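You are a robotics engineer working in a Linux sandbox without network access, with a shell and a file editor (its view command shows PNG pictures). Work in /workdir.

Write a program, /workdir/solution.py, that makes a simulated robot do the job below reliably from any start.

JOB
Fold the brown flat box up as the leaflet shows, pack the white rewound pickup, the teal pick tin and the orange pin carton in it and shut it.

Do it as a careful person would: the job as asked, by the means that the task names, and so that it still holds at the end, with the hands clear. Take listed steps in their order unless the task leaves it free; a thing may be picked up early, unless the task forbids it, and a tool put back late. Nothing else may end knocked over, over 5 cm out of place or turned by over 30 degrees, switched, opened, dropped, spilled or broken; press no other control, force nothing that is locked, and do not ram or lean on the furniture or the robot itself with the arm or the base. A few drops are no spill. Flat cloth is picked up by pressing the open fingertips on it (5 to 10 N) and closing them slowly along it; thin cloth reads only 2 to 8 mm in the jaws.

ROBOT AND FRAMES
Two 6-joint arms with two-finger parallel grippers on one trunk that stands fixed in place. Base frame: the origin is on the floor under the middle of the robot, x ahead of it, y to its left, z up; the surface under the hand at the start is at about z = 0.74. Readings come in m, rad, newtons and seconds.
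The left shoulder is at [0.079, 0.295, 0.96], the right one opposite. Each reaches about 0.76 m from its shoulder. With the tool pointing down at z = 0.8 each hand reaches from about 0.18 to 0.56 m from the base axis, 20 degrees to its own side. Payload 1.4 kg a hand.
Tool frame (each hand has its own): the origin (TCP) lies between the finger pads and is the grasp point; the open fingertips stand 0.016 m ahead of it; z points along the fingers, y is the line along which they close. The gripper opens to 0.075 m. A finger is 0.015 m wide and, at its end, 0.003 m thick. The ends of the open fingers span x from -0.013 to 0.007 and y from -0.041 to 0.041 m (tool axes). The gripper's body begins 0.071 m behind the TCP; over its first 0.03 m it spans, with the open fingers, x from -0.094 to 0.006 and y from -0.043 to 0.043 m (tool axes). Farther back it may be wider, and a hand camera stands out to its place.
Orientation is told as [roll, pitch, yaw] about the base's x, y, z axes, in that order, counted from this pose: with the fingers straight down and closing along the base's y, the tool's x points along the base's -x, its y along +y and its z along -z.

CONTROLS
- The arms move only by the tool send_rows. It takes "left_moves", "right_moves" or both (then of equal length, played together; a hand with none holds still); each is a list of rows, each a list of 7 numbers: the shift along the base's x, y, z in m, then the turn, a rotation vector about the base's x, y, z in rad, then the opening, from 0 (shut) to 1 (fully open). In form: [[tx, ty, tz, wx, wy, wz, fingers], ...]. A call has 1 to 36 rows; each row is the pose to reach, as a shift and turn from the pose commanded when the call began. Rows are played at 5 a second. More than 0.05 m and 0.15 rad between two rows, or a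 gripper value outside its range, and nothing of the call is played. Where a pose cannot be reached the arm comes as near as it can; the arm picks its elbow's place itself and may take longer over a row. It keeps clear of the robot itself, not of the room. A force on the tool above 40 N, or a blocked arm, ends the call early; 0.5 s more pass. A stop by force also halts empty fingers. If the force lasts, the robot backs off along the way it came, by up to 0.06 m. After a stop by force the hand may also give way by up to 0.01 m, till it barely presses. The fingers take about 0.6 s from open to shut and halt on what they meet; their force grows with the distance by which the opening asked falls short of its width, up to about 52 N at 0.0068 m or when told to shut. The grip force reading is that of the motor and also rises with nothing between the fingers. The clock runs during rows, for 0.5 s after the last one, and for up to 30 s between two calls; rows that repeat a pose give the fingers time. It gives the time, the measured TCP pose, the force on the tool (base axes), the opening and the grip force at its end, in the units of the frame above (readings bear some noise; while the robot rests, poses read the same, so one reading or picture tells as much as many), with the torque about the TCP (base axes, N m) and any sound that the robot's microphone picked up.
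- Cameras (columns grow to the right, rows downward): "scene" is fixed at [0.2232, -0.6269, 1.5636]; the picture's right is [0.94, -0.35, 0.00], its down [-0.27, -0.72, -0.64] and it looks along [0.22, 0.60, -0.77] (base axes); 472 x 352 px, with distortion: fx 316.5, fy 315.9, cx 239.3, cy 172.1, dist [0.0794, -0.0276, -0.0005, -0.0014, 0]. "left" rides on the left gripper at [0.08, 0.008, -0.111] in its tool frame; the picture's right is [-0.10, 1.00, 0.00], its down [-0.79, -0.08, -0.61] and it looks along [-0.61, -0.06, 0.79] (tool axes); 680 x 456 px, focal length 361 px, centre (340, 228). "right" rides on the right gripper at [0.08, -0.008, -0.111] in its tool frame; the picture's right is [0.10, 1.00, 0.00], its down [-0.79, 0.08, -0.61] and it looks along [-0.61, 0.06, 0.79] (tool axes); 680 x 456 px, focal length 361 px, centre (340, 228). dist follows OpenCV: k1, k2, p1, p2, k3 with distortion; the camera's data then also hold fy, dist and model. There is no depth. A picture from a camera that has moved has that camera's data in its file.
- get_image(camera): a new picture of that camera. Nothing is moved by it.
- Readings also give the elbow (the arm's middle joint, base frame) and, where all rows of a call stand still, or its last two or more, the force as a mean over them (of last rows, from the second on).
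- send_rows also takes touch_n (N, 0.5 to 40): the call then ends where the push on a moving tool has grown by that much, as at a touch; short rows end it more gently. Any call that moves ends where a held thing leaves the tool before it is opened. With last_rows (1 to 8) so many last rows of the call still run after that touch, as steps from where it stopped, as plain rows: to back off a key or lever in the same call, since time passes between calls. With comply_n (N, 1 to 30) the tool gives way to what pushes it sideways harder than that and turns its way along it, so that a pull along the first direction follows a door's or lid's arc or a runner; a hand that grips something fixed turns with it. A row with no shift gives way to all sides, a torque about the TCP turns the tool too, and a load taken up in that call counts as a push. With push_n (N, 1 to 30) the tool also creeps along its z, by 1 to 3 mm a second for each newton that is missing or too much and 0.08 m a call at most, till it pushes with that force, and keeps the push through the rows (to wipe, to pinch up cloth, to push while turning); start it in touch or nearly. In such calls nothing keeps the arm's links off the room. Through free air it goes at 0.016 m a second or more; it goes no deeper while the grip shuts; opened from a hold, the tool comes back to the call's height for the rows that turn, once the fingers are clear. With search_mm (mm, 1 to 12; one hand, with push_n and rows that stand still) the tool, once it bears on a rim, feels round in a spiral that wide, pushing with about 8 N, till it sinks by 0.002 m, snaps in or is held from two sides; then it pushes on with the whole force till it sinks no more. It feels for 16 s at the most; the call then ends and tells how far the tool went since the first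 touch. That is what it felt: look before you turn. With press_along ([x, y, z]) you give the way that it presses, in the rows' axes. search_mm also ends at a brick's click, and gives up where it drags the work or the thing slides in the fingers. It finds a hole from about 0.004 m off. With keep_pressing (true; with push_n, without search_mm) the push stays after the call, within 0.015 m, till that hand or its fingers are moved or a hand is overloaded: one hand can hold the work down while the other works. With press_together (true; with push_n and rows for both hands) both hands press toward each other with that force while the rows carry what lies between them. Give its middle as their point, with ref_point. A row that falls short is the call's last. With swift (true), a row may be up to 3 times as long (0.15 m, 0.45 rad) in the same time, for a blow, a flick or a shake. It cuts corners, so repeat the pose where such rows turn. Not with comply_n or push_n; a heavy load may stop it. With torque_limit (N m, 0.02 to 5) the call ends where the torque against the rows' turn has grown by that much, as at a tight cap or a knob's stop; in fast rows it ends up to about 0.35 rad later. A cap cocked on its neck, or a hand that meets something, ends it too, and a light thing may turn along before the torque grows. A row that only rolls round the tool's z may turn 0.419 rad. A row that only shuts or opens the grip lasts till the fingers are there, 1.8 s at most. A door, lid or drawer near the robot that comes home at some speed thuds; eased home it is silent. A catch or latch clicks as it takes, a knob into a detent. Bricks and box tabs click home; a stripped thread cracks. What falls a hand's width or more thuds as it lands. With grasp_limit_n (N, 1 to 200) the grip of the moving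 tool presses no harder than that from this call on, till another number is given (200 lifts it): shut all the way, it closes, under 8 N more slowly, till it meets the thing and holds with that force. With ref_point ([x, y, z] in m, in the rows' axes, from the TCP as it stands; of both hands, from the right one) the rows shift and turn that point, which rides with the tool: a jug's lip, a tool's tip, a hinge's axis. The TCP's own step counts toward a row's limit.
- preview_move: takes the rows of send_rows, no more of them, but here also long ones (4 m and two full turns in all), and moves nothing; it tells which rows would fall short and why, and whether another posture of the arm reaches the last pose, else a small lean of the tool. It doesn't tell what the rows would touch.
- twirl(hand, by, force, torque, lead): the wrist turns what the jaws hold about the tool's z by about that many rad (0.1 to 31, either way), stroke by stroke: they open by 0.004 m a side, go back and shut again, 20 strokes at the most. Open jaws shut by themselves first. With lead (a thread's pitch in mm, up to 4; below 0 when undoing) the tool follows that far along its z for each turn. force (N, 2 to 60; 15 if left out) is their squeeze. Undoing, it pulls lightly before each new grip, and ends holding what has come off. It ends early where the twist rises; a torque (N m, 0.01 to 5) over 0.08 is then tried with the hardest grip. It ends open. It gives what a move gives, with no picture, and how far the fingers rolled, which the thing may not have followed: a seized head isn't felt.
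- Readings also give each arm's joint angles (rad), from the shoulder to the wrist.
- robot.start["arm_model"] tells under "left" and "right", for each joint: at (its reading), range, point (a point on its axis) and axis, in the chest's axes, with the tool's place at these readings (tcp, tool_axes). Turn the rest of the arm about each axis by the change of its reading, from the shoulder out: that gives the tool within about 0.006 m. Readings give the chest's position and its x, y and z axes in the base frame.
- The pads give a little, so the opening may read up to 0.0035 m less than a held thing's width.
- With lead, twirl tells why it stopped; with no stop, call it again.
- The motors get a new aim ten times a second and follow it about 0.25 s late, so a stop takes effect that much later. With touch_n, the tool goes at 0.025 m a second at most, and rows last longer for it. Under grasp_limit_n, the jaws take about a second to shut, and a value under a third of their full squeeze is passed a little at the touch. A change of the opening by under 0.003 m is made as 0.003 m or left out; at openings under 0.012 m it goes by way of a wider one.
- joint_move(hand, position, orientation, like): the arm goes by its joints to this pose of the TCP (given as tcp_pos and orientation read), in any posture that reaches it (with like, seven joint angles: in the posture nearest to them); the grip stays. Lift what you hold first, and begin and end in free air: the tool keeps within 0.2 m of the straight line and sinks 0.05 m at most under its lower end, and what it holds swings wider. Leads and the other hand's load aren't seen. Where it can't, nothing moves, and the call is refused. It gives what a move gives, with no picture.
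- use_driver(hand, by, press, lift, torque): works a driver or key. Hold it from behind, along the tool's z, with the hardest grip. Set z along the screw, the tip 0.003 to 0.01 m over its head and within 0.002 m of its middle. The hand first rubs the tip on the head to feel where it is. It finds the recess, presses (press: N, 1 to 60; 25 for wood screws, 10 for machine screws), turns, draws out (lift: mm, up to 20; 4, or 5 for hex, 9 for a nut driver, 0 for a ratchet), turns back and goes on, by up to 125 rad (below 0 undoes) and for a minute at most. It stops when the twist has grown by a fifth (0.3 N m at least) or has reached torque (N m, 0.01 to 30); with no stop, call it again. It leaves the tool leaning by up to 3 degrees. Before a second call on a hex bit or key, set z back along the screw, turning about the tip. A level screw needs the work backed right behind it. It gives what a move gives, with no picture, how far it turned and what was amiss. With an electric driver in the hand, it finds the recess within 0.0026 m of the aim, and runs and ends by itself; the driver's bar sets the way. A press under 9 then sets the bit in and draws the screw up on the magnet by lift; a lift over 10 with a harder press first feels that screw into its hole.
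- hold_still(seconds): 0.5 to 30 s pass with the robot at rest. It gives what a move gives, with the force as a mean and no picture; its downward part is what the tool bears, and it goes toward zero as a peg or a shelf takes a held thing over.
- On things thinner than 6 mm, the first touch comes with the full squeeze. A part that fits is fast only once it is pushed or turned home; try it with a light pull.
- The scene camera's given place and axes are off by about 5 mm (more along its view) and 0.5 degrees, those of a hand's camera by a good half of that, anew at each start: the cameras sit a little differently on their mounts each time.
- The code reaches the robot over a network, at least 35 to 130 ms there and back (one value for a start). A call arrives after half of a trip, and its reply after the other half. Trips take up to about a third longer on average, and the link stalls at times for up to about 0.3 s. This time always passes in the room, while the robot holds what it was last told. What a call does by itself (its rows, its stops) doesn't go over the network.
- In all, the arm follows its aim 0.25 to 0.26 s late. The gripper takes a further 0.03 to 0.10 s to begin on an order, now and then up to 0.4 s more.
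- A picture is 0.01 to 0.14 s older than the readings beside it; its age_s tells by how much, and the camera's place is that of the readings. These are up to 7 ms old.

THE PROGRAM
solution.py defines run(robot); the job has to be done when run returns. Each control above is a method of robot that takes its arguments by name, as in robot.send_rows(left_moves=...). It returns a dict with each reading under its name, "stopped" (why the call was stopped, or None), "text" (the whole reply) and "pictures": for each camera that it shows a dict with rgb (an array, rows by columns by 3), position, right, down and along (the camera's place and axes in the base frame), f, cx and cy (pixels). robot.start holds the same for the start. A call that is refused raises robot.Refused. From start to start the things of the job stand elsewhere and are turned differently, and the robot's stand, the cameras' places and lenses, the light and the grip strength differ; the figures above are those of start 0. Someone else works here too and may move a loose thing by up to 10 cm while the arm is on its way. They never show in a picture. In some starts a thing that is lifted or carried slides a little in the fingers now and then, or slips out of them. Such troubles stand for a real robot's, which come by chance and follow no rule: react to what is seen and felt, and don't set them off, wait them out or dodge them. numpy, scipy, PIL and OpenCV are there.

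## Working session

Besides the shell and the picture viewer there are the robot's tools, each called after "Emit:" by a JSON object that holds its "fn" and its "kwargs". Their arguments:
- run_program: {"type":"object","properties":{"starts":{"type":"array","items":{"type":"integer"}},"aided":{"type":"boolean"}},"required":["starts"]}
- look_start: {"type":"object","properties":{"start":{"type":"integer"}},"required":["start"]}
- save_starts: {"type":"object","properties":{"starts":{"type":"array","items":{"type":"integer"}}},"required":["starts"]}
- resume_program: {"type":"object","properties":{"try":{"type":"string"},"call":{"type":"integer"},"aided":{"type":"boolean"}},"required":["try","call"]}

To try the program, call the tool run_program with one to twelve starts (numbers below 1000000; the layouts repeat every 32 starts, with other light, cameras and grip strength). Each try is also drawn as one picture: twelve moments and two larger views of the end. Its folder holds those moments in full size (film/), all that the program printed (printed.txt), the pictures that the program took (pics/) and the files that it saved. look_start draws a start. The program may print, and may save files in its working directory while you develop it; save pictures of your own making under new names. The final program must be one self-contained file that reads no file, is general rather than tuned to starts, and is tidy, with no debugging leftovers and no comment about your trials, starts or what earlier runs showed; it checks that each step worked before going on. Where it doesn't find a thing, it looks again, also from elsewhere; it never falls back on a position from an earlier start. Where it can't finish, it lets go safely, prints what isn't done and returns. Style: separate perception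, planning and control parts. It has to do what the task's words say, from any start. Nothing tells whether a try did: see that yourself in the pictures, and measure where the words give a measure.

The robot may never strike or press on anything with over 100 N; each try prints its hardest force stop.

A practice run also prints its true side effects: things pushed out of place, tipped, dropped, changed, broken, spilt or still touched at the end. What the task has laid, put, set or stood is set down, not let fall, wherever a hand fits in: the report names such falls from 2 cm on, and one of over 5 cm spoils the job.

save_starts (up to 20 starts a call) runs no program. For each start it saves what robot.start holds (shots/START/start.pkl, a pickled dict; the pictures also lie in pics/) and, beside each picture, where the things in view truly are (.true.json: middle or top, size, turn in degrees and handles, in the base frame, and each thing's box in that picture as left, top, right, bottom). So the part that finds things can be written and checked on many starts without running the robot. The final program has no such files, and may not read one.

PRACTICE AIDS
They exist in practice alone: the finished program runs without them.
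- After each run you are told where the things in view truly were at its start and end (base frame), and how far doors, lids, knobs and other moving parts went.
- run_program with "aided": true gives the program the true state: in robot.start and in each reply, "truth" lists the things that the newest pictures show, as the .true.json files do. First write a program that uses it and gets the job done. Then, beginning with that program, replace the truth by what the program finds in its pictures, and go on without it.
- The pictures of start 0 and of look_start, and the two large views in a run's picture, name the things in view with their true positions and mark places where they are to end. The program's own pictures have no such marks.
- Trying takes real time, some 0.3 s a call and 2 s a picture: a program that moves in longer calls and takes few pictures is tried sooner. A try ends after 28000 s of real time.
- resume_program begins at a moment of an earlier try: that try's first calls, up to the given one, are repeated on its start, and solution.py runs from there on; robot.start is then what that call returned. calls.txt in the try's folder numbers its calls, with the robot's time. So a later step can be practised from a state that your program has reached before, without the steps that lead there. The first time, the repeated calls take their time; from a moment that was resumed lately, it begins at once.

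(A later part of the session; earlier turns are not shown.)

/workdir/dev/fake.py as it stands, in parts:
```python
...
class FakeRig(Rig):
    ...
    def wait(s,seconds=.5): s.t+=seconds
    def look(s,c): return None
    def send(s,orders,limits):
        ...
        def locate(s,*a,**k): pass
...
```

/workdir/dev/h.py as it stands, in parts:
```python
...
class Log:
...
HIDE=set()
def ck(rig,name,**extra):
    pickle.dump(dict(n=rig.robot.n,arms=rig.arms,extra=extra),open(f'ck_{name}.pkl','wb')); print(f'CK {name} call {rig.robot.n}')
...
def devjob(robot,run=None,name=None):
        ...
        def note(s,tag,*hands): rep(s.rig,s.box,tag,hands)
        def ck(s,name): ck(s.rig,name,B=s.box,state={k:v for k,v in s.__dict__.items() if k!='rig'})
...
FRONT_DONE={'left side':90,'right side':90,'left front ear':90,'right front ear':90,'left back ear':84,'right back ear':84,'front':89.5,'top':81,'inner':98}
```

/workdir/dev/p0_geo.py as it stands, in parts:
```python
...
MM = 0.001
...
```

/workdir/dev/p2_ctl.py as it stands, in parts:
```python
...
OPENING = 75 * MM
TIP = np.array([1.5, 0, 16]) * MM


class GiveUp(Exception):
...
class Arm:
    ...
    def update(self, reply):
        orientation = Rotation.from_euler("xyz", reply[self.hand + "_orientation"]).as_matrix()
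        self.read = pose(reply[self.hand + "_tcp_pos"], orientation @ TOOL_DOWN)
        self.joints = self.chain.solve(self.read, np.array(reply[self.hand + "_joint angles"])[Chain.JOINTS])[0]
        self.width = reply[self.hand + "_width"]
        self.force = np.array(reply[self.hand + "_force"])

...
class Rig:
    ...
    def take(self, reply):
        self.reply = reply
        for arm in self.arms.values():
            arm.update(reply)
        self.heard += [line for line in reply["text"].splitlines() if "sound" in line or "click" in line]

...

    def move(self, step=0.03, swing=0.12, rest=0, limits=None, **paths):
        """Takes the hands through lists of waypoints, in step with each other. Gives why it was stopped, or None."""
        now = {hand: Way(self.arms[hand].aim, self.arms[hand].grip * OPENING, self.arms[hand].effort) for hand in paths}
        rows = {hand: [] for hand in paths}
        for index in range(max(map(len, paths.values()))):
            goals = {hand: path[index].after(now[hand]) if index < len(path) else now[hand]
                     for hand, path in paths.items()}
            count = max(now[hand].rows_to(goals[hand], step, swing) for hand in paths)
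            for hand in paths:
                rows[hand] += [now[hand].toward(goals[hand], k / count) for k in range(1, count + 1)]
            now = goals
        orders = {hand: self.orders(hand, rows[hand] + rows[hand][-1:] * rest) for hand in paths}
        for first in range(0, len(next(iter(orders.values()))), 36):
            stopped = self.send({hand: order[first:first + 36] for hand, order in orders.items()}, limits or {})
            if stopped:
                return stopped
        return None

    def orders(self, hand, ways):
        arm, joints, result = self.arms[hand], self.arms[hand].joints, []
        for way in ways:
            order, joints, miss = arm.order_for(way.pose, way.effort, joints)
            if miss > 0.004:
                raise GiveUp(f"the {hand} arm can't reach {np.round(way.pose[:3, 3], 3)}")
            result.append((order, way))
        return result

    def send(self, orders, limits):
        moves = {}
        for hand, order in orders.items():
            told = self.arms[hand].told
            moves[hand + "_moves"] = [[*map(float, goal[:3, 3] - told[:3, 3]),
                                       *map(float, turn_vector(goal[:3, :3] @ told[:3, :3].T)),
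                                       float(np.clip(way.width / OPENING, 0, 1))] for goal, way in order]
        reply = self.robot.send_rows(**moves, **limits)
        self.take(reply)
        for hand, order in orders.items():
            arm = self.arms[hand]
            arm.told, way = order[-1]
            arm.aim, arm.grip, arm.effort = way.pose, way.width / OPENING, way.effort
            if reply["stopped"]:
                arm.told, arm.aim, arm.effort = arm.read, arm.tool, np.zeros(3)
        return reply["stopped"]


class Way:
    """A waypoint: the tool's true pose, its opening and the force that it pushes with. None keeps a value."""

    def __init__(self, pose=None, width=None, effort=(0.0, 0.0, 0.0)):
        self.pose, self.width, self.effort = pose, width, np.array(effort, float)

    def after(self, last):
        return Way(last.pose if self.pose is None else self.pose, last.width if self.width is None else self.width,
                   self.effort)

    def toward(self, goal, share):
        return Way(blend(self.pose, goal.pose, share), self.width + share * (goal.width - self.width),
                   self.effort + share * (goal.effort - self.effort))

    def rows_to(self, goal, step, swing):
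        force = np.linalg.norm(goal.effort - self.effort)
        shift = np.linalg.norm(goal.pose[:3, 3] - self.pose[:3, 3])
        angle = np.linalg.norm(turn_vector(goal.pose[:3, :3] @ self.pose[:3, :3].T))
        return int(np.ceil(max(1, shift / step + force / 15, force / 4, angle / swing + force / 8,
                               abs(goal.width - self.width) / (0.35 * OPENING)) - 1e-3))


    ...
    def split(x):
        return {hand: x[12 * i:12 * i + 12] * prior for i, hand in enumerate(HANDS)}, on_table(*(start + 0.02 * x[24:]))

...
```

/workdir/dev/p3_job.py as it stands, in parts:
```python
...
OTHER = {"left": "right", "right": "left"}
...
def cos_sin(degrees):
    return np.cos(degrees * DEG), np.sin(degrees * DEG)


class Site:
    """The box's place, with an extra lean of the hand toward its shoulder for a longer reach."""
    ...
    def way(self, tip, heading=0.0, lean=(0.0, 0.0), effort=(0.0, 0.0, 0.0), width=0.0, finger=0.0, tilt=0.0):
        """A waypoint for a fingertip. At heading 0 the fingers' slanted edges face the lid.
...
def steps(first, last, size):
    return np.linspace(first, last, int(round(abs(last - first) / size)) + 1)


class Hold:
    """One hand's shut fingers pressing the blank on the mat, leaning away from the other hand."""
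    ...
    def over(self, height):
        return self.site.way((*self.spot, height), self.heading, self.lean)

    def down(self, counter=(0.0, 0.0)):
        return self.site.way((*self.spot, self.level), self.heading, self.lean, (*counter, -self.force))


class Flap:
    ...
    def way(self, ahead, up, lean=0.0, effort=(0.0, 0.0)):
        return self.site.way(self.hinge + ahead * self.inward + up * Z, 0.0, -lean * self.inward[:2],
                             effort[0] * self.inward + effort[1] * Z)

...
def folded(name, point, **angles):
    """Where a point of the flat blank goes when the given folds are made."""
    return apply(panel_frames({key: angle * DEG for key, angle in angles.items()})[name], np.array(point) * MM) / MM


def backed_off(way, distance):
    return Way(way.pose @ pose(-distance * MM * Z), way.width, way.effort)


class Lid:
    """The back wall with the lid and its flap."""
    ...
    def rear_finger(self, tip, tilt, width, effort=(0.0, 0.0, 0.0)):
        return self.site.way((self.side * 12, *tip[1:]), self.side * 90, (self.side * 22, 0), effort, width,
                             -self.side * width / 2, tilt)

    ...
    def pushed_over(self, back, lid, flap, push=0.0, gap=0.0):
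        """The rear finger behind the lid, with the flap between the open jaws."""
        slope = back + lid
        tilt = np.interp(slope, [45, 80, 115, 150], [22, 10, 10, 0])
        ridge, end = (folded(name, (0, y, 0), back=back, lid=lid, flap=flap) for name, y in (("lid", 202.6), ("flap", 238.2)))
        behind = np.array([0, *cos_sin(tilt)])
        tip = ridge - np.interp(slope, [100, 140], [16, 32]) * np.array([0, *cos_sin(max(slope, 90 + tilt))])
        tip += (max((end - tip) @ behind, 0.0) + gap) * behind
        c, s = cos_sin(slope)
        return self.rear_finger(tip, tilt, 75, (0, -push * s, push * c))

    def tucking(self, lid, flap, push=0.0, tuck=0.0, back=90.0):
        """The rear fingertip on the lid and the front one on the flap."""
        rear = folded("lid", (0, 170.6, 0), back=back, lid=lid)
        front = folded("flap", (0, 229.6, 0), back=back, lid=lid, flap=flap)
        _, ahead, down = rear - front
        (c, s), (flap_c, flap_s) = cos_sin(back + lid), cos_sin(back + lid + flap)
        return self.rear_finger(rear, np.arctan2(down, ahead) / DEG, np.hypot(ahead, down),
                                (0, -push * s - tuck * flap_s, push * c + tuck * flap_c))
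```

```bash
cd /workdir/dev; cat p4_run.py h.py fake.py clear.py trace.py mont.py zoom.py
```

```text
from p3_job import *  # DEV
# ============================================================================
# The job, step by step
# ============================================================================

SET_TIME = 4.5


class Job:
    def __init__(self, robot):
        self.rig = Rig(robot)
        self.box = None
        self.angles = {}

    def note(self, *args):  # DEV
        pass  # DEV

    def locate(self, hand, *loose):
        """Fits the box anew in a hand's picture, with the named folds left free."""
        angles = {name: angle * DEG for name, angle in self.angles.items()}
        fit = BoxFit(self.rig.look(hand), self.box, angles, np.array([0.02, 0.02, 0.04, 0.006, 0.006, 0.002]),
                     {name: 8 * DEG for name in loose}, (20, 14, 9, 6, 4, 3))
        print("  fit", fit.count, round(fit.share, 2), apply(inverse(self.box), fit.box[:3, 3]) / MM, round(wrap(yaw_of(fit.box) - yaw_of(self.box)) / DEG, 1), {name: round(fit.angles[name] / DEG) for name in loose})  # DEV
        self.box = on_table(*fit.box[:2, 3], yaw_of(fit.box))
        self.angles.update({name: fit.angles[name] / DEG for name in loose})

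    def slipped(self, hand):
        """Whether a hand has run away from its aim, as it does when what it pushes on gets away."""
        arm = self.rig.arms[hand]
        return np.linalg.norm(apply(arm.tool, TIP) - apply(arm.aim, TIP)) > 12 * MM

    def fold_over(self, hand, flap, hold, catch, peak, last_push):
        """Creases a flat side or wing far past upright, so that it springs back to upright."""
        rig, arm = self.rig, self.rig.arms[hand]
        press = 13
        rig.move(**{hand: [flap.beside(80), flap.beside(12)], hold.hand: [hold.over(80), hold.over(12)]})
        rig.move(**{hand: [flap.beside(-3, 4)], hold.hand: [hold.down()]}, step=0.012)
        counter = hold.down(-0.5 * press * flap.inward[:2])
        rig.move(**{hand: flap.slide_in(flap.place_of(arm)[1], press), hold.hand: [hold.down()] * 2 + [counter]},
                 step=0.005)
        self.note("push", hand)  # DEV
        start = flap.place_of(arm)
        rig.move(**{hand: [flap.caught(start, angle, press - 1) for angle in steps(0, catch, 6)]}, rest=3)
        self.note("caught", hand)  # DEV
        rig.move(**{hand: flap.hook_and_turn(), hold.hand: [hold.down()]}, step=0.012)
        self.note("turned", hand)  # DEV
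        rig.move(**{hand: [flap.on_face(angle, np.interp(angle, [130, peak], [4, last_push]))
                           for angle in steps(135, peak, 6)]})
        self.note("peak", hand)  # DEV
        rig.wait(SET_TIME)
        self.note("held", hand)  # DEV
        rig.move(**{hand: flap.let_back(peak)})
        rig.move(**{hold.hand: [hold.over(2), hold.over(80)]})
        self.note("folded", hand)  # DEV

    def raise_side(self, hand):
        site, side = Site(self.box), SIDE_OF[hand]
        self.fold_over(hand, Flap(site, side, (96.5, 0), 43.4, 180), Hold(site, OTHER[hand], (-side * 50, 0), 20),
                       42, 160, 14)

    def turn_ears(self, hand):
        rig, site, side = self.rig, Site(self.box), SIDE_OF[hand]
        hold = Hold(Site(self.box, (0, -10)), OTHER[hand], (-side * 55, 140), 12)
        rig.move(**{hand: [site.way((side * 125, -80, 80))], hold.hand: [hold.over(80)]})
        rig.move(**{hold.hand: [hold.over(12), hold.down()]})
        for stroke, first, peak, last in (("front first", -40, 60, 20), ("front second", 20, 148, 70)):
            self.ear_stroke(site, hand, stroke, first, peak, last)
        on_floor = Hold(site, OTHER[hand], (-side * 55, -10), 12)
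        rig.move(**{hand: [site.way((side * 125, 0, 80))],
                    hold.hand: [hold.over(2), hold.over(70), on_floor.over(70), on_floor.over(12), on_floor.down()]})
        self.ear_stroke(site, hand, "back", -40, 143, 60)
        nudge = [site.against(hand + " side", {hand + " side": angle}, (side * 128, 0), 0, (side * 20, 0), push)
                 for angle, push in ((70, 0), (94, 1.5))]
        rig.move(**{hand: [raised(nudge[0], 45), *nudge, nudge[1], nudge[0], raised(nudge[0], 50)]}, step=0.02)
        rig.move(**{hold.hand: [on_floor.over(2), on_floor.over(80)]})
        self.note("ears", hand)  # DEV

    def ear_stroke(self, site, hand, stroke, first, peak, last):
        start = ear_way(site, hand, stroke, first)
        self.rig.move(**{hand: [raised(start, 50), start] + [ear_way(site, hand, stroke, angle, 1.4)
                                                              for angle in steps(first + 10, peak, 14)]})
        self.note(stroke, hand)  # DEV
        if peak > 90:
            self.rig.wait(SET_TIME - 1)
        back = [ear_way(site, hand, stroke, angle) for angle in steps(peak - 15, last, 20)]
        self.rig.move(**{hand: back + [raised(back[-1], 50)]})

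    def lift_front(self, hand):
        rig, arm, site, side = self.rig, self.rig.arms[hand], Site(self.box), SIDE_OF[hand]
        front, hold = Front(site, hand), Hold(site, OTHER[hand], (-side * 25, 5), 22, -side * 30, 25)
        for press in (9, 12):
            rig.move(**{hand: [front.beside(90), front.beside(12)], hold.hand: [hold.over(90), hold.over(12)]})
            rig.move(**{hand: [front.beside(-3, 4)], hold.hand: [hold.down()]}, step=0.012)
            rig.move(**{hand: front.slide_in(site.tip_of(arm)[2], press),
                        hold.hand: [hold.down()] * 2 + [hold.down((side * 0.6 * press, 0))]}, step=0.005)
            self.note("push", hand)  # DEV
            start = site.tip_of(arm)
            rig.move(**{hand: [front.caught(start, angle, press) for angle in steps(0, 82, 6)]}, swing=0.07)
            self.note("caught", hand)  # DEV
            if not self.slipped(hand):
                break
        else:
            raise GiveUp("the front wall slips off the fingers")
        rig.wait(SET_TIME - 1)
        rig.move(**{hand: [front.caught(start, 82, 0), front.caught(start, 82, 0, 20)], hold.hand: [hold.down()]})
        rig.move(**{hold.hand: [hold.over(2), hold.over(12)]})
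        self.note("lifted", hand)  # DEV

    def roll_front(self, hand):
        rig, site, side = self.rig, Site(self.box), SIDE_OF[hand]
        front, hold = Front(site, hand), Hold(site, OTHER[hand], (-side * 40, 16), 18, -side * 32, 25)
        start = front.pushed_up(33)
        rig.move(**{hand: [site.way((side * 120, -135, 95), side * 30, (side * 15, 0)), raised(start, 50), start],
                    hold.hand: [hold.over(12), hold.down()]})
        rig.move(**{hand: [front.pushed_up(angle, np.interp(angle, [40, 75], [0, 2.5])) for angle in steps(40, 88, 8)]
                    + [front.rolled(roll, 5) for roll in steps(10, 50, 10)]
                    + [front.rolled(roll, 6, 6) for roll in steps(60, 100, 10)]})
        self.note("rolled", hand)  # DEV
        rig.move(**{hold.hand: [hold.over(2), hold.over(15), site.way((-side * 60, 30, 55), hold.heading, hold.lean),
                                site.way((-side * 130, 40, 80), hold.heading, hold.lean)]})
        rig.move(**{hand: [front.rolled(roll, 7, 2) for roll in steps(110, 130, 10)]})
        self.latch_front(hand)

    def latch_front(self, hand):
        """The jaws squeeze the tabs over their slots, then ease off while pressing down so that the tabs drop in."""
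        rig, site = self.rig, Site(self.box)
        front = Front(site, hand)
        rig.move(**{hand: [front.rolled(roll, 2, -2) for roll in steps(140, 160, 10)]})
        height, rig.heard = site.tip_of(rig.arms[hand])[2], []
        for _ in range(3):
            rig.move(**{hand: [front.astride(height + 2, 14), front.astride(height + 6, 0)]}, rest=4, limits={"grasp_limit_n": 200})
            for grip in (22, 15, 10):
                rig.move(**{hand: [front.astride(height, 0, 20)]}, rest=3, limits={"grasp_limit_n": grip})
                print(grip, rig.heard, rig.arms[hand].width)  # DEV
                if "".join(rig.heard).count("click") >= 2:
                    break
            else:
                continue
            break
        else:
            raise GiveUp("the inner wall's tabs don't click in")
        self.note("latched", hand)  # DEV
        rig.move(**{hand: [front.astride(height, 0), front.astride(height, 34), front.astride(height, 34), front.astride(85, 34)]},
                 limits={"grasp_limit_n": 200})
        self.note("front", hand)  # DEV

    def crease_wing(self, hand):
        side = SIDE_OF[hand]
        self.rig.move(**{hand: [Site(self.box, (0, -22)).way((side * 135, 163, 80))]}, rest=1)
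        self.locate(hand)
        site = Site(self.box, (0, -22))
        self.fold_over(hand, Flap(site, side, (92, 163), 35.5, 220), Hold(site, OTHER[hand], (-side * 50, 150), 20),
                       54, 166, 14)
        self.angles[hand + " wing"] = 95

    def raise_back(self, hand):
        rig, site, side = self.rig, Site(self.box), SIDE_OF[hand]
        lid, holder = Lid(site, hand), OTHER[hand]
        start = lid.by_wing(0, 34)
        rig.move(**{hand: [raised(start, 70), start], holder: [clamp_way(site, holder, 85, 30), clamp_way(site, holder, 16, 30)]})
        rig.move(**{holder: [clamp_way(site, holder, 16, 0)]}, rest=2)
        rig.move(**{holder: [clamp_way(site, holder, 16, 0, 8)]})
        rig.move(**{hand: [lid.by_wing(0, 0)]}, rest=3, limits={"grasp_limit_n": 14})
        self.note("wing held", hand)  # DEV
        rig.move(**{hand: [lid.by_wing(angle, 0, 3) for angle in steps(6, 48, 6)]})
        self.note("half", hand)  # DEV
        rig.move(**{hand: [lid.by_wing(angle, 0, 3) for angle in steps(54, 102, 6)]})
        self.note("up", hand)  # DEV
        rig.wait(SET_TIME)
        self.note("held", hand)  # DEV
        rig.move(**{hand: [lid.by_wing(angle, 0) for angle in steps(95, 62, 8)]})
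        self.note("back", hand)  # DEV
        rig.move(**{hand: [lid.by_wing(62, 30), lid.by_wing(62, 30), lid.by_wing(62, 30, out=60)]}, limits={"grasp_limit_n": 200})
        self.note("let go", hand)  # DEV
        self.angles.update(back=56, lid=3)

    def crease_flap(self, hand, peak=100):
        rig, site = self.rig, Site(self.box)
        lid, back, bend = Lid(site, hand), self.angles["back"], self.angles["lid"]
        upright = 90 - back - bend
        rig.move(**{hand: [lid.by_flap(back, bend, upright + 20, 54, 70), lid.by_flap(back, bend, upright, 54, 45),
                           lid.by_flap(back, bend, upright, 54)]})
        self.note("at flap", hand)  # DEV
        rig.move(**{hand: [lid.by_flap(back, bend, upright, 0)]}, rest=3)
        self.note("pinched", hand)  # DEV
        rig.move(**{hand: [lid.by_flap(np.interp(angle, [upright, peak], [back, back - 10]), bend, angle, 0)
                           for angle in steps(upright + 10, peak, 10)]})
        self.note("peak", hand)  # DEV
        rig.wait(3)
        rest = 0.56 * peak
        rig.move(**{hand: [lid.by_flap(back, bend, rest, 0), lid.by_flap(back, bend, rest, 20), lid.by_flap(back, bend, rest, 20),
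                           lid.by_flap(back, bend, rest, 20, 60)]})
        self.note("flap", hand)  # DEV
        self.angles.update(flap=rest)
        holder = OTHER[hand]
        rig.move(**{holder: [clamp_way(site, holder, 16, 0), clamp_way(site, holder, 16, 30), clamp_way(site, holder, 16, 30),
                             clamp_way(site, holder, 85, 30)]})

    def shut(self, hand):
        rig, site, side = self.rig, Site(self.box), SIDE_OF[hand]
        lid, corner = Lid(site, hand), Hold(site, OTHER[hand], (-side * 88, -53), 18, side * 45, 33, 12, 46)
        back, bend, flap = (self.angles[name] for name in ("back", "lid", "flap"))
        start = lid.pushed_over(back, bend, flap, gap=14)
        rig.move(**{hand: [backed_off(start, 70), start], corner.hand: [corner.over(100), corner.over(56)]})
        rig.move(**{corner.hand: [corner.down()]})
        self.note("start", hand, corner.hand)  # DEV
        rig.move(**{hand: [lid.pushed_over(angle, np.interp(angle, [50, 90], [bend, 12]), flap, np.interp(angle, [50, 90], [0, 2.3]))
                           for angle in steps(back, 90, 7)]})
        self.note("upright", hand)  # DEV
        rig.move(**{hand: [lid.pushed_over(90, angle, flap, 1.5) for angle in steps(18, 60, 6)]})
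        self.note("over", hand, corner.hand)  # DEV
        rig.move(**{corner.hand: [corner.over(46), corner.over(62), lid.backing(150, -40, 75), lid.backing(150, 75, 75),
                                  lid.backing(0, 78, 60), lid.backing(0, 76, 20), lid.backing(0, 64, 20)]})
        self.note("behind", hand, corner.hand)  # DEV
        self.ck("over")  # DEV
        self.tuck(hand)

    def tuck(self, hand):
        rig, site, side = self.rig, Site(self.box), SIDE_OF[hand]
        lid, flap, backer = Lid(site, hand), self.angles["flap"], OTHER[hand]

        def force(angle):
            return np.interp(angle, [flap, 100], [1, 11])

        for part in (steps(flap - 6, 80, 8), steps(88, 110, 8)):
            rig.move(**{hand: [lid.tucking(60, angle, 0, force(angle)) for angle in part],
                        backer: [lid.backing(0, 63.6, 20, force(angle)) for angle in part]})
            self.note(f"tuck {part[-1]}", hand, backer)  # DEV
        rig.look(hand)  # DEV
        for part in (steps(64, 70, 3), steps(73, 79, 3)):
            rig.move(**{hand: [lid.tucking(angle, 110, 2, 11) for angle in part]})
            self.note("in", hand, backer)  # DEV
        rig.look(hand)  # DEV
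        top = folded("lid", (0, 170.6, 0), back=90, lid=78)
        rig.move(**{hand: [lid.rear_finger(top, 0, 62, (0, 0, -5)), lid.rear_finger((0, top[1], 46), 0, 62, (0, 0, -16))],
                    backer: [lid.backing(0, 63.6, 20, 2)]}, rest=3)
        self.note("pressed", hand)  # DEV
        rig.wait(4)
        rig.move(**{hand: [lid.rear_finger((0, top[1], 46), 0, 62), lid.rear_finger((0, top[1], 110), 0, 62)],
                    backer: [lid.backing(0, 76, 20), lid.backing(30, 76, 80)]})
        self.note("shut", hand)  # DEV
"""experiment harness"""
from p2_ctl import *
import pickle,os,time
np.set_printoptions(precision=1,suppress=True,linewidth=220)
SIGN={'left':1,'right':-1}
class Log:
    def __init__(s,robot): s.r=robot; s.start=robot.start; s.Refused=robot.Refused; s.log=[('start',{},robot.start)]; s.n=0; s.truth={}; s.eat(robot.start)
    def eat(s,o):
        s.fresh={t['name'].replace('brown flat box','').strip():t for t in o.get('truth') or []}; s.truth.update(s.fresh)
    def __getattr__(s,n):
        def f(**k):
            o=getattr(s.r,n)(**k); s.log.append((n,k,o)); s.n+=1; s.eat(o); return o
        return f
    def save(s): pickle.dump(s.log,open('log.pkl','wb'))
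SHORT={'left side':'LS','right side':'RS','left front ear':'lfe','right front ear':'rfe','left back ear':'lbe','right back ear':'rbe','front wall':'FW','wall top':'top','inner wall':'IW','back wall':'BW','lid':'lid','lid flap':'flap','left lid wing':'lw','right lid wing':'rw'}
HIDE=set()
def ck(rig,name,**extra):
    pickle.dump(dict(n=rig.robot.n,arms=rig.arms,extra=extra),open(f'ck_{name}.pkl','wb')); print(f'CK {name} call {rig.robot.n}')
def restore(robot,run,name):
    d=pickle.load(open(f'/workdir/runs/{run}/ck_{name}.pkl','rb')); rig=Rig.__new__(Rig); rig.robot=robot; rig.arms=d['arms']; rig.heard=[]; rig.reply=robot.start; robot.n=d['n']
    for a in rig.arms.values():
        if not hasattr(a,'effort'): a.effort=np.zeros(3); a.aim=a.true_tool(a.chain.solve(a.told,a.joints)[0])
    return rig,d['extra']
def rep(rig,B,tag='',hands=HANDS):
    f=rig.robot.fresh; s=f'[{rig.robot.n}] {tag}: '+' '.join(f"{v}={f[k]['now']:.0f}" for k,v in SHORT.items() if k in f and abs(f[k]['now'])>.5 and v not in HIDE)
    if '' in f: b=f['']; s+=f" box{(np.array(b['centre'])*1000).round().astype(int).tolist()} {b['yaw']:.0f} t{b['tilt']}"
    for h in hands:
        a=rig.arms[h]; s+=f" |{h[0]} tip{(apply(inverse(B)@a.tool,TIP)*1000).round(1).tolist()} P{(a.push@B[:3,:3]).round(1).tolist()} w{a.width*1000:.0f}"
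    if rig.reply['stopped']: s+=' STOP '+rig.reply['stopped']
    if rig.heard: s+=' '+str(rig.heard); rig.heard=[]
    print(s)
def park(h): return hand_pose((.27,SIGN[h]*.33,.96),-SIGN[h]*.3)
def views(h,c):
    s=SIGN[h]
    return [hand_pose((c[0]-.03,c[1]+s*.10,.89),-s*.9,(0,s*.15)),hand_pose((c[0]-.07,c[1]+s*.03,.92),0),hand_pose((c[0]-.06,c[1]+s*.03,.87),-s*.3,(-.35,0)),hand_pose((c[0]-.04,c[1]-s*.04,.87),s*.7,(0,s*.3))]
def setup(robot):
    rig=Rig(robot); sh=[rig.shot_of(c,robot.start['pictures'][c]) for c in ('scene','left','right')]
    E,_=search_blank(sh,(.4,.03),.26,np.arange(0,360,5)*DEG,cell=.006)
    rig.move(left=[Way(park('left'),0)],right=[Way(park('right'),0)],step=.045); fits=[]
    for h in HANDS:
        for v in views(h,E[:2,3]):
            try: rig.move(**{h:[Way(v,0)]},step=.04,rest=1)
            except GiveUp as e: print(e); continue
            s=rig.look(h); E2,sc=search_blank([s],E[:2,3],.05,yaw_of(E)+np.arange(-12,13,2)*DEG)
            f=BoxFit(s,E2,{},np.r_[[.06]*3,[.02]*3],spans=(20,14,9,6,4,3)); fits.append(f)
        rig.move(**{h:[Way(park(h),0)]},step=.04)
    B,err=calibrate(rig,fits)
    print('fits',[(f.count,round(f.share,2)) for f in fits],err,B[:2,3]*1000,yaw_of(B)/DEG)
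    for h in HANDS: print(rig.arms[h].offsets/DEG,rig.arms[h].mount*1000)
    return rig,B
def hp(B,tip,yaw=0,lean=(0,0),finger=0):
    """box frame, mm & degrees; yaw 0 = slanted edge toward lid"""
    return B@hand_pose(np.array(tip)*MM,(yaw+90)*DEG,np.array(lean)*DEG,finger*MM)
def W(B,tip,yaw=0,lean=(0,0),f=(0,0,0),w=0,finger=0):
    return Way(hp(B,tip,yaw,lean,finger),None if w is None else w*MM,B[:3,:3]@np.array(f,float))
def main(go):
    def run(robot):
        robot=Log(robot)
        try: go(robot)
        except GiveUp as e: print('GIVEUP',e)
        finally: robot.save()
    return run
NAMES={'left side':'left side','right side':'right side','left front ear':'left front ear','right front ear':'right front ear','left back ear':'left back ear','right back ear':'right back ear','front':'front wall','top':'wall top','inner':'inner wall','back':'back wall','lid':'lid','flap':'lid flap','left wing':'left lid wing','right wing':'right lid wing'}
def true_angles(robot): return {k:robot.truth[v]['now']*DEG for k,v in NAMES.items() if v in robot.truth}
def refit(rig,h,B,angles,loose,spread=(.02,.02,.04,.005,.005,.002)):
    s=rig.look(h); f=BoxFit(s,B,{k:v*DEG for k,v in angles.items()},np.array(spread),{k:v*DEG for k,v in loose.items()},spans=(20,14,9,6,4,3))
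    t=rig.robot.truth['']; Bn=on_table(*f.box[:2,3],yaw_of(f.box))
    print(f'  fit n{f.count} s{f.share:.2f}',(f.box[:3,3]*1000).round(1),round(yaw_of(f.box)/DEG,1),'true',t['centre'],t['yaw'],{k:round(f.angles[k]/DEG) for k in loose})
    return Bn,f
def devjob(robot,run=None,name=None):
    import p4_run
    class J(p4_run.Job):
        def note(s,tag,*hands): rep(s.rig,s.box,tag,hands)
        def ck(s,name): ck(s.rig,name,B=s.box,state={k:v for k,v in s.__dict__.items() if k!='rig'})
    j=J(robot)
    if run:
        j.rig,e=restore(robot,run,name); j.__dict__.update(e.get('state',{})); j.box=e['B']
    return j

def truebox(robot):
    t=robot.truth['']; return on_table(t['centre'][0],t['centre'][1],t['yaw']*DEG)

FRONT_DONE={'left side':90,'right side':90,'left front ear':90,'right front ear':90,'left back ear':84,'right back ear':84,'front':89.5,'top':81,'inner':98}
"""offline robot that tracks its aims perfectly; checks reach and clearances"""
from clear import *
from h import *
import p4_run
class FakeRig(Rig):
    def __init__(s,start):
        s.arms={h:Arm(start,h) for h in HANDS}; s.heard=[]; s.t=0; s.worst={}; s.reply={'stopped':None}
        for a in s.arms.values(): a.aim=a.tool
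    def wait(s,seconds=.5): s.t+=seconds
    def look(s,c): return None
    def send(s,orders,limits):
        n=len(next(iter(orders.values()))); s.t+=n*.2+.7
        for i in range(n):
            for h,o in orders.items():
                a=s.arms[h]; told,way=o[i]
                if i and np.linalg.norm(told[:3,3]-a.told[:3,3])>.05: s.worst['ROW']=-1
                if i and np.linalg.norm(turn_vector(told[:3,:3]@a.told[:3,:3].T))>.15: s.worst['TURN']=-1
                a.joints=a.order_for(way.pose,way.effort,a.joints)[1]; a.told=told; a.aim=way.pose; a.grip=way.width/OPENING; a.effort=way.effort; a.width=way.width
                s.low(h[0]+'mg',a.chain.margin(a.joints)*100); s.low(h[0]+'ax',apply(way.pose,[-.044,0,-.084])[0]*1000-230 if apply(way.pose,[-.044,0,-.084])[2]<.96 else 99)
                cam=apply(way.pose,[.08,0,-.111]); s.low(h[0]+'cam',cam[0]*1000-155 if cam[2]<.93 else 99)
            P={h:apply(a.aim,hand_pts(h,a.grip*OPENING)[::3]) for h,a in s.arms.items()}
            s.low('hands',cKDTree(P['left']).query(P['right'],distance_upper_bound=.1)[0].min()*1000)
        return None
    def low(s,k,v): s.worst[k]=min(s.worst.get(k,99),v)
def fakejob(B,k=23):
    st=pickle.load(open(f'/workdir/shots/{k}/start.pkl','rb'))
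    class J(p4_run.Job):
        def __init__(s): s.rig=FakeRig(st); s.box=B; s.angles={}; s.lines=[]
        def locate(s,*a,**k): pass
        def ck(s,*a): pass
        def note(s,tag,*h):
            bad={k:round(v) for k,v in s.rig.worst.items() if v<(10 if k[1:] in('mg',) or k=='hands' else 0)}; s.rig.worst={}
            if bad: s.lines.append(f'{tag}/{h[0][0] if h else ""}{bad}')
    j=J(); j.rig.move(left=[Way(park('left'),0)],right=[Way(park('right'),0)]); j.rig.worst={}; j.rig.t=0
    return j
from p3_job import *
from scipy.spatial import cKDTree
def boxpts(lo,hi,st=.005):
    g=[np.linspace(a,b,max(2,int((b-a)/st)+1)) for a,b in zip(lo,hi)]; P=np.stack(np.meshgrid(*g,indexing='ij'),-1)
    m=np.ones(P.shape[:3],bool); m[1:-1,1:-1,1:-1]=False; return P[m]
a=np.arange(0,6.28,.2)
CYL=np.array([[-.044+.034*np.cos(t),.034*np.sin(t),z] for t in a for z in np.arange(-.26,-.10,.008)])
BODY=np.r_[boxpts((-.094,-.055,-.101),(.006,.055,-.071)),CYL,boxpts((-.02,-.015,-.15),(.08,.015,-.125))]
def hand_pts(hand,w):
    c=np.array([.08,.008*(1 if hand=='left' else -1),-.111]); R=turn(-.66*Y)
    cam=boxpts((-.021,-.021,-.023),(.021,.021,.003))@R.T+c
    return np.r_[finger_edges(w),boxpts((-.098,-w/2-.027,-.071),(.007,w/2+.027,-.05)),BODY,cam]
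def panel_pts(name):
    o=PANELS[name].outline; lo,hi=o.min(0),o.max(0); g=np.stack(np.meshgrid(np.linspace(lo[0],hi[0],int((hi[0]-lo[0])/.003)+2),np.linspace(lo[1],hi[1],int((hi[1]-lo[1])/.003)+2)),-1).reshape(-1,2)
    c=o.mean(0); g=g[within(c+(o-c)*1.001,g)]; return np.c_[g,0*g[:,0]+.0015]
PP={n:panel_pts(n) for n in PANELS}
def clear(B,angles,ways,skip=()):
    """ways {hand:Way}; prints clearances mm"""
    P={h:apply(w.pose,hand_pts(h,w.width or 0)) for h,w in ways.items()}; out={}
    T={h:cKDTree(p) for h,p in P.items()}
    if len(P)==2: out['hands']=T['left'].query(P['right'])[0].min()
    F=panel_frames({k:v*DEG for k,v in angles.items()})
    for h in P:
        d={n:T[h].query(apply(B@F[n],PP[n]))[0].min()-.0015 for n in PANELS if (h,n) not in skip}
        n=min(d,key=d.get); out[h[0]+':'+n]=d[n]
        out[h[0]+'z']=P[h][len(finger_edges()):,2].min()-TABLE_Z
    return {k:round(v*1000) for k,v in out.items()}
import sys; sys.path.insert(0,'/workdir/dev')
from h import *
# trace.py run ckrun ckname hand first last
run,ckrun,name,hand,a,b=sys.argv[1:7]
d=pickle.load(open(f'/workdir/runs/{ckrun}/ck_{name}.pkl','rb')); arm=d['arms'][hand]; B=d['extra']['B']
L=pickle.load(open(f'/workdir/runs/{run}/log.pkl','rb')); n0=int(sys.argv[7]) if len(sys.argv)>7 else 0
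for i,(n,k,o) in enumerate(L):
    if int(a)<=i+n0<=int(b) and n!='get_image':
        arm.update(o); print(i+n0,n,o['time'],(apply(inverse(B)@arm.tool,TIP)*1000).round(1),arm.force@B[:3,:3],round(arm.width*1000,1),o[hand+'_gripper_force'],o.get('stopped'))
import cv2,glob,numpy as np,sys
# usage: mont.py out cols scale files...
out,cols,sc=sys.argv[1],int(sys.argv[2]),float(sys.argv[3])
ims=[]
for f in sys.argv[4:]:
    im=cv2.imread(f)
    if 'left' in f.split('/')[-1] or 'right' in f.split('/')[-1]: im=im[::-1,::-1]
    im=cv2.resize(im,(int(680*sc),int(456*sc)),interpolation=cv2.INTER_AREA if sc<1 else cv2.INTER_CUBIC)
    cv2.putText(im,f.split('/')[-1][:-4],(3,14),0,0.5,(0,255,255),1); ims.append(im)
while len(ims)%cols: ims.append(ims[0]*0)
cv2.imwrite(out,np.vstack([np.hstack(ims[i:i+cols]) for i in range(0,len(ims),cols)]))
import cv2,sys,numpy as np
# zoom.py out cols files : crop round fingertips
ims=[]
for f in sys.argv[3:]:
    im=cv2.imread(f)[::-1,::-1][225:305,280:400]; im=cv2.resize(im,None,fx=3,fy=3,interpolation=cv2.INTER_CUBIC); cv2.putText(im,f.split('/')[-1][:-4],(3,14),0,0.5,(0,255,255),1); ims.append(im)
c=int(sys.argv[2])
while len(ims)%c: ims.append(ims[0]*0)
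cv2.imwrite(sys.argv[1],np.vstack([np.hstack(ims[i:i+c]) for i in range(0,len(ims),c)]))
```

```bash
cd /workdir; ls runs | tail -5; ls runs/046_start23 runs/046_start23/pics runs/046_start23/film; cat runs/046_start23/printed.txt | cut -c1-260; tail -30 runs/045_start23/printed.txt | cut -c1-260
```

```text
042_start23
043_start23
044_start23
045_start23
046_start23
runs/046_start23:
calls.txt
ck_bent.pkl
ck_in.pkl
film
film.png
log.pkl
pics
printed.txt
solution.py

runs/046_start23/film:
00_362s.png
01_362s.png
02_384s.png
03_384s.png
04_384s.png
05_384s.png
06_405s.png
07_405s.png
08_405s.png
09_405s.png
10_416s.png
11_416s.png

runs/046_start23/pics:
188_right.json
188_right.png
193_right.json
193_right.png
196_right.json
196_right.png
201_right.json
201_right.png
[137] tuck 50 g10.2: BW=77 lid=62 flap=74 box[383, -28, 741] -91 t0 |r tip[11.3, -19.7, 90.4] P[-1.8, -3.0, -3.9] w57
[138] tuck 62 g0.1: BW=86 lid=63 flap=70 box[383, -28, 741] -91 t0 |r tip[11.2, -30.3, 82.6] P[0.0, 0.0, 0.0] w51 STOP stopped in row 1 (right hand): the held thing left the tool; the commanded pose is now the measured one
[139] tuck 74 g0.2: BW=87 lid=66 flap=71 box[383, -28, 741] -91 t0 |r tip[12.5, -31.5, 79.7] P[-0.0, 1.0, -0.8] w48
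[140] tuck 86 g0.4: BW=87 lid=68 flap=71 box[388, -28, 741] -91 t0 |r tip[12.4, -29.2, 77.2] P[0.2, 0.7, 0.1] w46
[141] tuck 96 g0.1: BW=87 lid=69 flap=70 box[393, -28, 741] -91 t0 |r tip[12.7, -26.9, 75.8] P[0.3, 1.0, -0.1] w42
[142] tuck 106 g0.1: BW=86 lid=71 flap=70 box[399, -28, 741] -90 t0 |r tip[12.1, -23.7, 75.6] P[0.1, 1.0, -0.8] w38
CK bent call 143
[144] in 65 g0.1: BW=86 lid=75 flap=70 box[400, -28, 741] -90 t0 |r tip[12.4, -25.6, 68.6] P[-0.6, 1.8, -1.7] w38
[145] in 70 g0.0: BW=87 lid=78 flap=69 box[401, -28, 742] -90 t0 |r tip[12.4, -26.8, 62.3] P[-0.8, 1.8, -2.4] w38
[146] in 74 g0.1: BW=87 lid=80 flap=64 box[402, -27, 741] -90 t0 |r tip[12.5, -27.5, 58.9] P[-2.9, 6.2, -8.3] w38
[147] in 78 g0.2: BW=91 lid=78 flap=65 box[408, -26, 741] -91 t0 |r tip[10.5, -26.3, 55.6] P[-3.4, 7.9, -10.9] w38
CK in call 148
[149] opened: BW=91 lid=77 flap=56 box[406, -26, 741] -91 t0 |r tip[9.2, -36.8, 59.2] P[0.7, -1.4, 0.3] w60
[150] pressed: BW=87 lid=92 flap=-24 box[405, -27, 741] -91 t0 |r tip[12.4, -38.9, 44.6] P[0.4, -1.7, -6.7] w62
[153] off: BW=80 lid=64 flap=-6 box[386, -29, 741] -96 t0 |r tip[13.2, -41.1, 98.7] P[0.8, -1.0, 2.8] w62
[154] end: BW=80 lid=63 flap=-6 box[385, -29, 741] -97 t0
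  fit 197 0.78 [2.7 0.4 0.7] -0.0 {'back': 43, 'lid': -4, 'flap': 62}
[132] start: BW=41 flap=56 box[388, -24, 742] -91 t0 |r tip[12.0, 156.8, 78.8] P[0.5, -1.0, 1.0] w72 |l tip[-95.0, -62.3, 38.2] P[1.9, 1.0, -17.4] w0
[133] upright: BW=91 lid=12 flap=56 box[388, -25, 742] -91 t0 |r tip[12.1, 1.3, 120.9] P[0.4, -1.8, 0.5] w72
[134] over: lid=57 flap=55 box[388, -25, 741] -91 t0 |r tip[10.8, -38.5, 82.5] P[-0.3, -2.0, -1.1] w72 |l tip[-94.2, -62.0, 38.5] P[0.2, 0.4, -16.5] w0
[135] behind: BW=91 lid=58 flap=55 box[387, -29, 741] -91 t0 |r tip[12.0, -39.7, 81.8] P[-0.4, -1.7, -0.8] w72 |l tip[-1.2, 63.4, 20.2] P[1.2, 0.4, -1.6] w0
CK over call 135
[136] tuck 80.0: BW=88 lid=58 flap=104 box[381, -29, 741] -91 t0 |r tip[13.1, -22.5, 78.4] P[0.0, 0.0, 0.0] w47 |l tip[1.4, 57.4, 21.9] P[0.0, 0.0, 0.0] w0 STOP stopped in row 6 (right hand): the held thing left the tool; the commanded pose is now the measured
[137] tuck 110.0: BW=80 lid=48 flap=163 box[358, -31, 741] -87 t0 |r tip[13.1, 4.8, 86.7] P[-0.6, 2.2, 1.2] w37 |l tip[0.4, 32.7, 20.3] P[-0.3, -2.6, -0.4] w0
[139] in: BW=79 lid=46 flap=145 box[351, -31, 741] -87 t0 |r tip[11.9, -1.4, 77.5] P[-0.3, 1.1, 0.3] w36 |l tip[-0.4, 28.1, 20.6] P[0.4, -1.3, -0.5] w0
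[140] in: BW=78 lid=46 flap=87 box[346, -31, 741] -88 t0 |r tip[9.9, -2.0, 70.8] P[0.5, -2.5, 1.7] w36 |l tip[-0.6, 24.3, 21.4] P[0.4, -0.3, -0.8] w0
[142] pressed: BW=56 lid=67 flap=98 box[346, -33, 741] -88 t0 |r tip[12.6, -10.1, 46.5] P[1.0, -9.2, -5.2] w62
[144] shut: BW=56 lid=40 flap=86 box[305, -25, 741] -100 t0 |r tip[14.9, -40.4, 108.7] P[0.3, -1.3, 2.8] w61
[145] end: BW=56 lid=40 flap=86 box[305, -25, 741] -100 t0
```

View /workdir/start0/pics/000_scene.png

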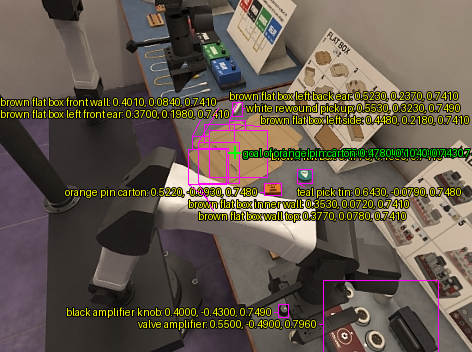

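```bash
cd /workdir/dev; python - <<'E'
import re
s=open('p2_ctl.py').read()
old=s[s.index("        orders = {hand: self.orders(hand, rows[hand] + rows[hand][-1:] * rest)"):s.index("    def orders(self, hand, ways):")]
new='''        rows = {hand: ways + ways[-1:] * rest for hand, ways in rows.items()}
        orders = {hand: self.orders(hand, ways) for hand, ways in rows.items()}
        for first in range(0, len(next(iter(orders.values()))), 36):
            stopped, row = self.send({hand: order[first:first + 36] for hand, order in orders.items()}, limits or {})
            if stopped and LET_GO in stopped and retries:
                print("   resumed", first + row)  # DEV
                return self.move(step, swing, 0, limits, retries - 1,
                                 **{hand: ways[first + row:] for hand, ways in rows.items()})
            if stopped:
                return stopped
        return None

'''
s=s.replace(old,new)
s=s.replace('''    def move(self, step=0.03, swing=0.12, rest=0, limits=None, **paths):
        """Takes the hands through lists of waypoints, in step with each other. Gives why it was stopped, or None."""''','''    def move(self, step=0.03, swing=0.12, rest=0, limits=None, retries=3, **paths):
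        """Takes the hands through lists of waypoints, in step with each other. Gives why it was stopped, or None.

        Card that slides out of the jaws stops a call too; the move then goes on, up to so many retries.
        """''')
old=s[s.index("        self.take(reply)\n        for hand, order in orders.items():"):s.index("class Way:")]
new='''        self.take(reply)
        stopped = reply["stopped"]
        named = re.search(r"row (\\d+)", stopped or "")
        for hand, order in orders.items():
            arm = self.arms[hand]
            row = min(int(named[1]), len(order)) - 1 if named else len(order) - 1
            arm.told, way = order[row]
            arm.aim, arm.grip, arm.effort = way.pose, way.width / OPENING, way.effort
            if stopped:
                arm.told, arm.aim, arm.effort = arm.read, arm.tool, np.zeros(3)
        return stopped, row


'''
s=s.replace(old,new)
s=s.replace('TIP = np.array([1.5, 0, 16]) * MM\n','TIP = np.array([1.5, 0, 16]) * MM\nLET_GO = "left the tool"\n')
open('p2_ctl.py','w').write(s)
s=open('p0_geo.py').read()
s=s.replace('import cv2\n','import re\n\nimport cv2\n',1)
open('p0_geo.py','w').write(s)
s=open('fake.py').read()
s=s.replace("        return None\n    def low","        return None,n-1\n    def low")
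open('fake.py','w').write(s)

s=open('p3_job.py').read()
s=s.replace("np.interp(slope, [100, 140], [16, 32])","np.interp(slope, [100, 145], [16, 42])")
old=s[s.index("    def tucking(self"):]
new='''    def tucking(self, lid, flap, tilt, push=3.0, back=90.0):
        """The rear fingertip holds the lid down while the front finger bends the flap toward it."""
        rear = folded("lid", (0, 160.6, 0), back=back, lid=lid)
        face = folded("flap", [(0, y, 0) for y in steps(203, 238.2, 1)], back=back, lid=lid, flap=flap) - rear
        c, s = cos_sin(tilt)
        beside_pad = face @ (0, -s, c) >= 0
        width = (face[beside_pad] @ (0, -c, -s)).max()
        c, s = cos_sin(back + lid)
        return self.rear_finger(rear, tilt, min(width, 75), (0, -push * s, push * c))
'''
s=s.replace(old,new)
open('p3_job.py','w').write(s)
E
cat > /workdir/solution.py <<'E'
import sys; sys.path.insert(0,'/workdir/dev')
from h import *
from p3_job import *
HIDE.update('LS RS lfe rfe lbe rbe FW top IW'.split())
@main
def run(robot):
    j=devjob(robot,'043_start23','flap'); hand='right'; side=1
    j.angles.update(FRONT_DONE); j.angles.update({'left wing':100,'right wing':92,'back':43,'lid':0,'flap':56})
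    j.locate(hand,'back','lid','flap')
    rig, site = j.rig, Site(j.box)
    lid, corner = Lid(site, hand), Hold(site, OTHER[hand], (-side * 88, -53), 18, side * 45, 33, 12, 46)
    back, bend, flap = (j.angles[name] for name in ("back", "lid", "flap"))
    start = lid.pushed_over(back, bend, flap, gap=14)
    rig.move(**{hand: [backed_off(start, 70), start], corner.hand: [corner.over(100), corner.over(56)]})
    rig.move(**{corner.hand: [corner.down()]})
    rig.move(**{hand: [lid.pushed_over(angle, np.interp(angle, [50, 90], [bend, 12]), flap, np.interp(angle, [50, 90], [0, 2.3]))
                       for angle in steps(back, 90, 7)]+[lid.pushed_over(90, angle, flap, 2.5) for angle in steps(18, 60, 6)]})
    j.note('over',hand,'left'); rig.look(hand); j.ck('over')
    for a in (60,75,90,102,112):
        w=lid.tucking(61,a,np.interp(a,[56,112],[0,8]),3.5)
        rig.move(right=[w],step=.01,rest=1); j.note(f'tuck {a} w{w.width*1000:.0f} g{rig.reply["right_gripper_force"]}',hand)
    rig.look(hand); j.ck('bent')
    for a in (66,71,76):
        rig.move(right=[lid.tucking(a,112,8+(a-61)*.8,3.5)],step=.01); j.note(f'in {a} g{rig.reply["right_gripper_force"]}',hand)
    rig.look(hand); j.ck('in')
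    top = folded("lid", (0, 160.6, 0), back=90, lid=77)
    rig.move(right=[lid.rear_finger(top, 10, 56,(0,0,-4)),lid.rear_finger(top, 0, 72,(0,0,-4))]); j.note('opened',hand)
    rig.move(right=[lid.rear_finger((0, top[1], 46), 0, 72, (0, 0, -14))],rest=2,step=.006); j.note('pressed',hand)
    rig.wait(4)
    rig.move(right=[lid.rear_finger((0, top[1], 46), 0, 72),lid.rear_finger((0, top[1], 100), 0, 72)],left=[corner.over(46),corner.over(100)]); j.note('off',hand)
    j.rig.wait(10); j.note('end'); j.rig.look('right')
E
cd /workdir/dev; python -c "
from h import *
from p3_job import *
l=Lid(Site(np.eye(4)),'right')
for a in (56,60,75,90,102,112): print(a,l.tucking(61,a,np.interp(a,[56,112],[0,8])).width*1000)
for a in (66,71,76): print(a,l.tucking(a,112,8+(a-61)*.8).width*1000)
"; head -c 600 /workdir/runs/045_start23/solution.py
```

```text
56 69.86206014093935
60 68.72558507629857
75 60.53192694226537
90 52.31051510017385
102 46.62422405474415
112 42.24498257997782
66 42.251907344200355
71 42.0197252792023
76 41.80894814763921
import sys; sys.path.insert(0,'/workdir/dev')
from h import *
from p3_job import *
HIDE.update('LS RS lfe rfe lbe rbe FW top IW lw rw'.split())
@main
def run(robot):
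    j=devjob(robot,'043_start23','flap'); j.angles['back']=42
    j.locate('right','back','lid','flap'); j.angles.update(flap=56,lid=0)
    j.shut('right'); j.rig.wait(10); j.note('end'); j.rig.look('right')
```

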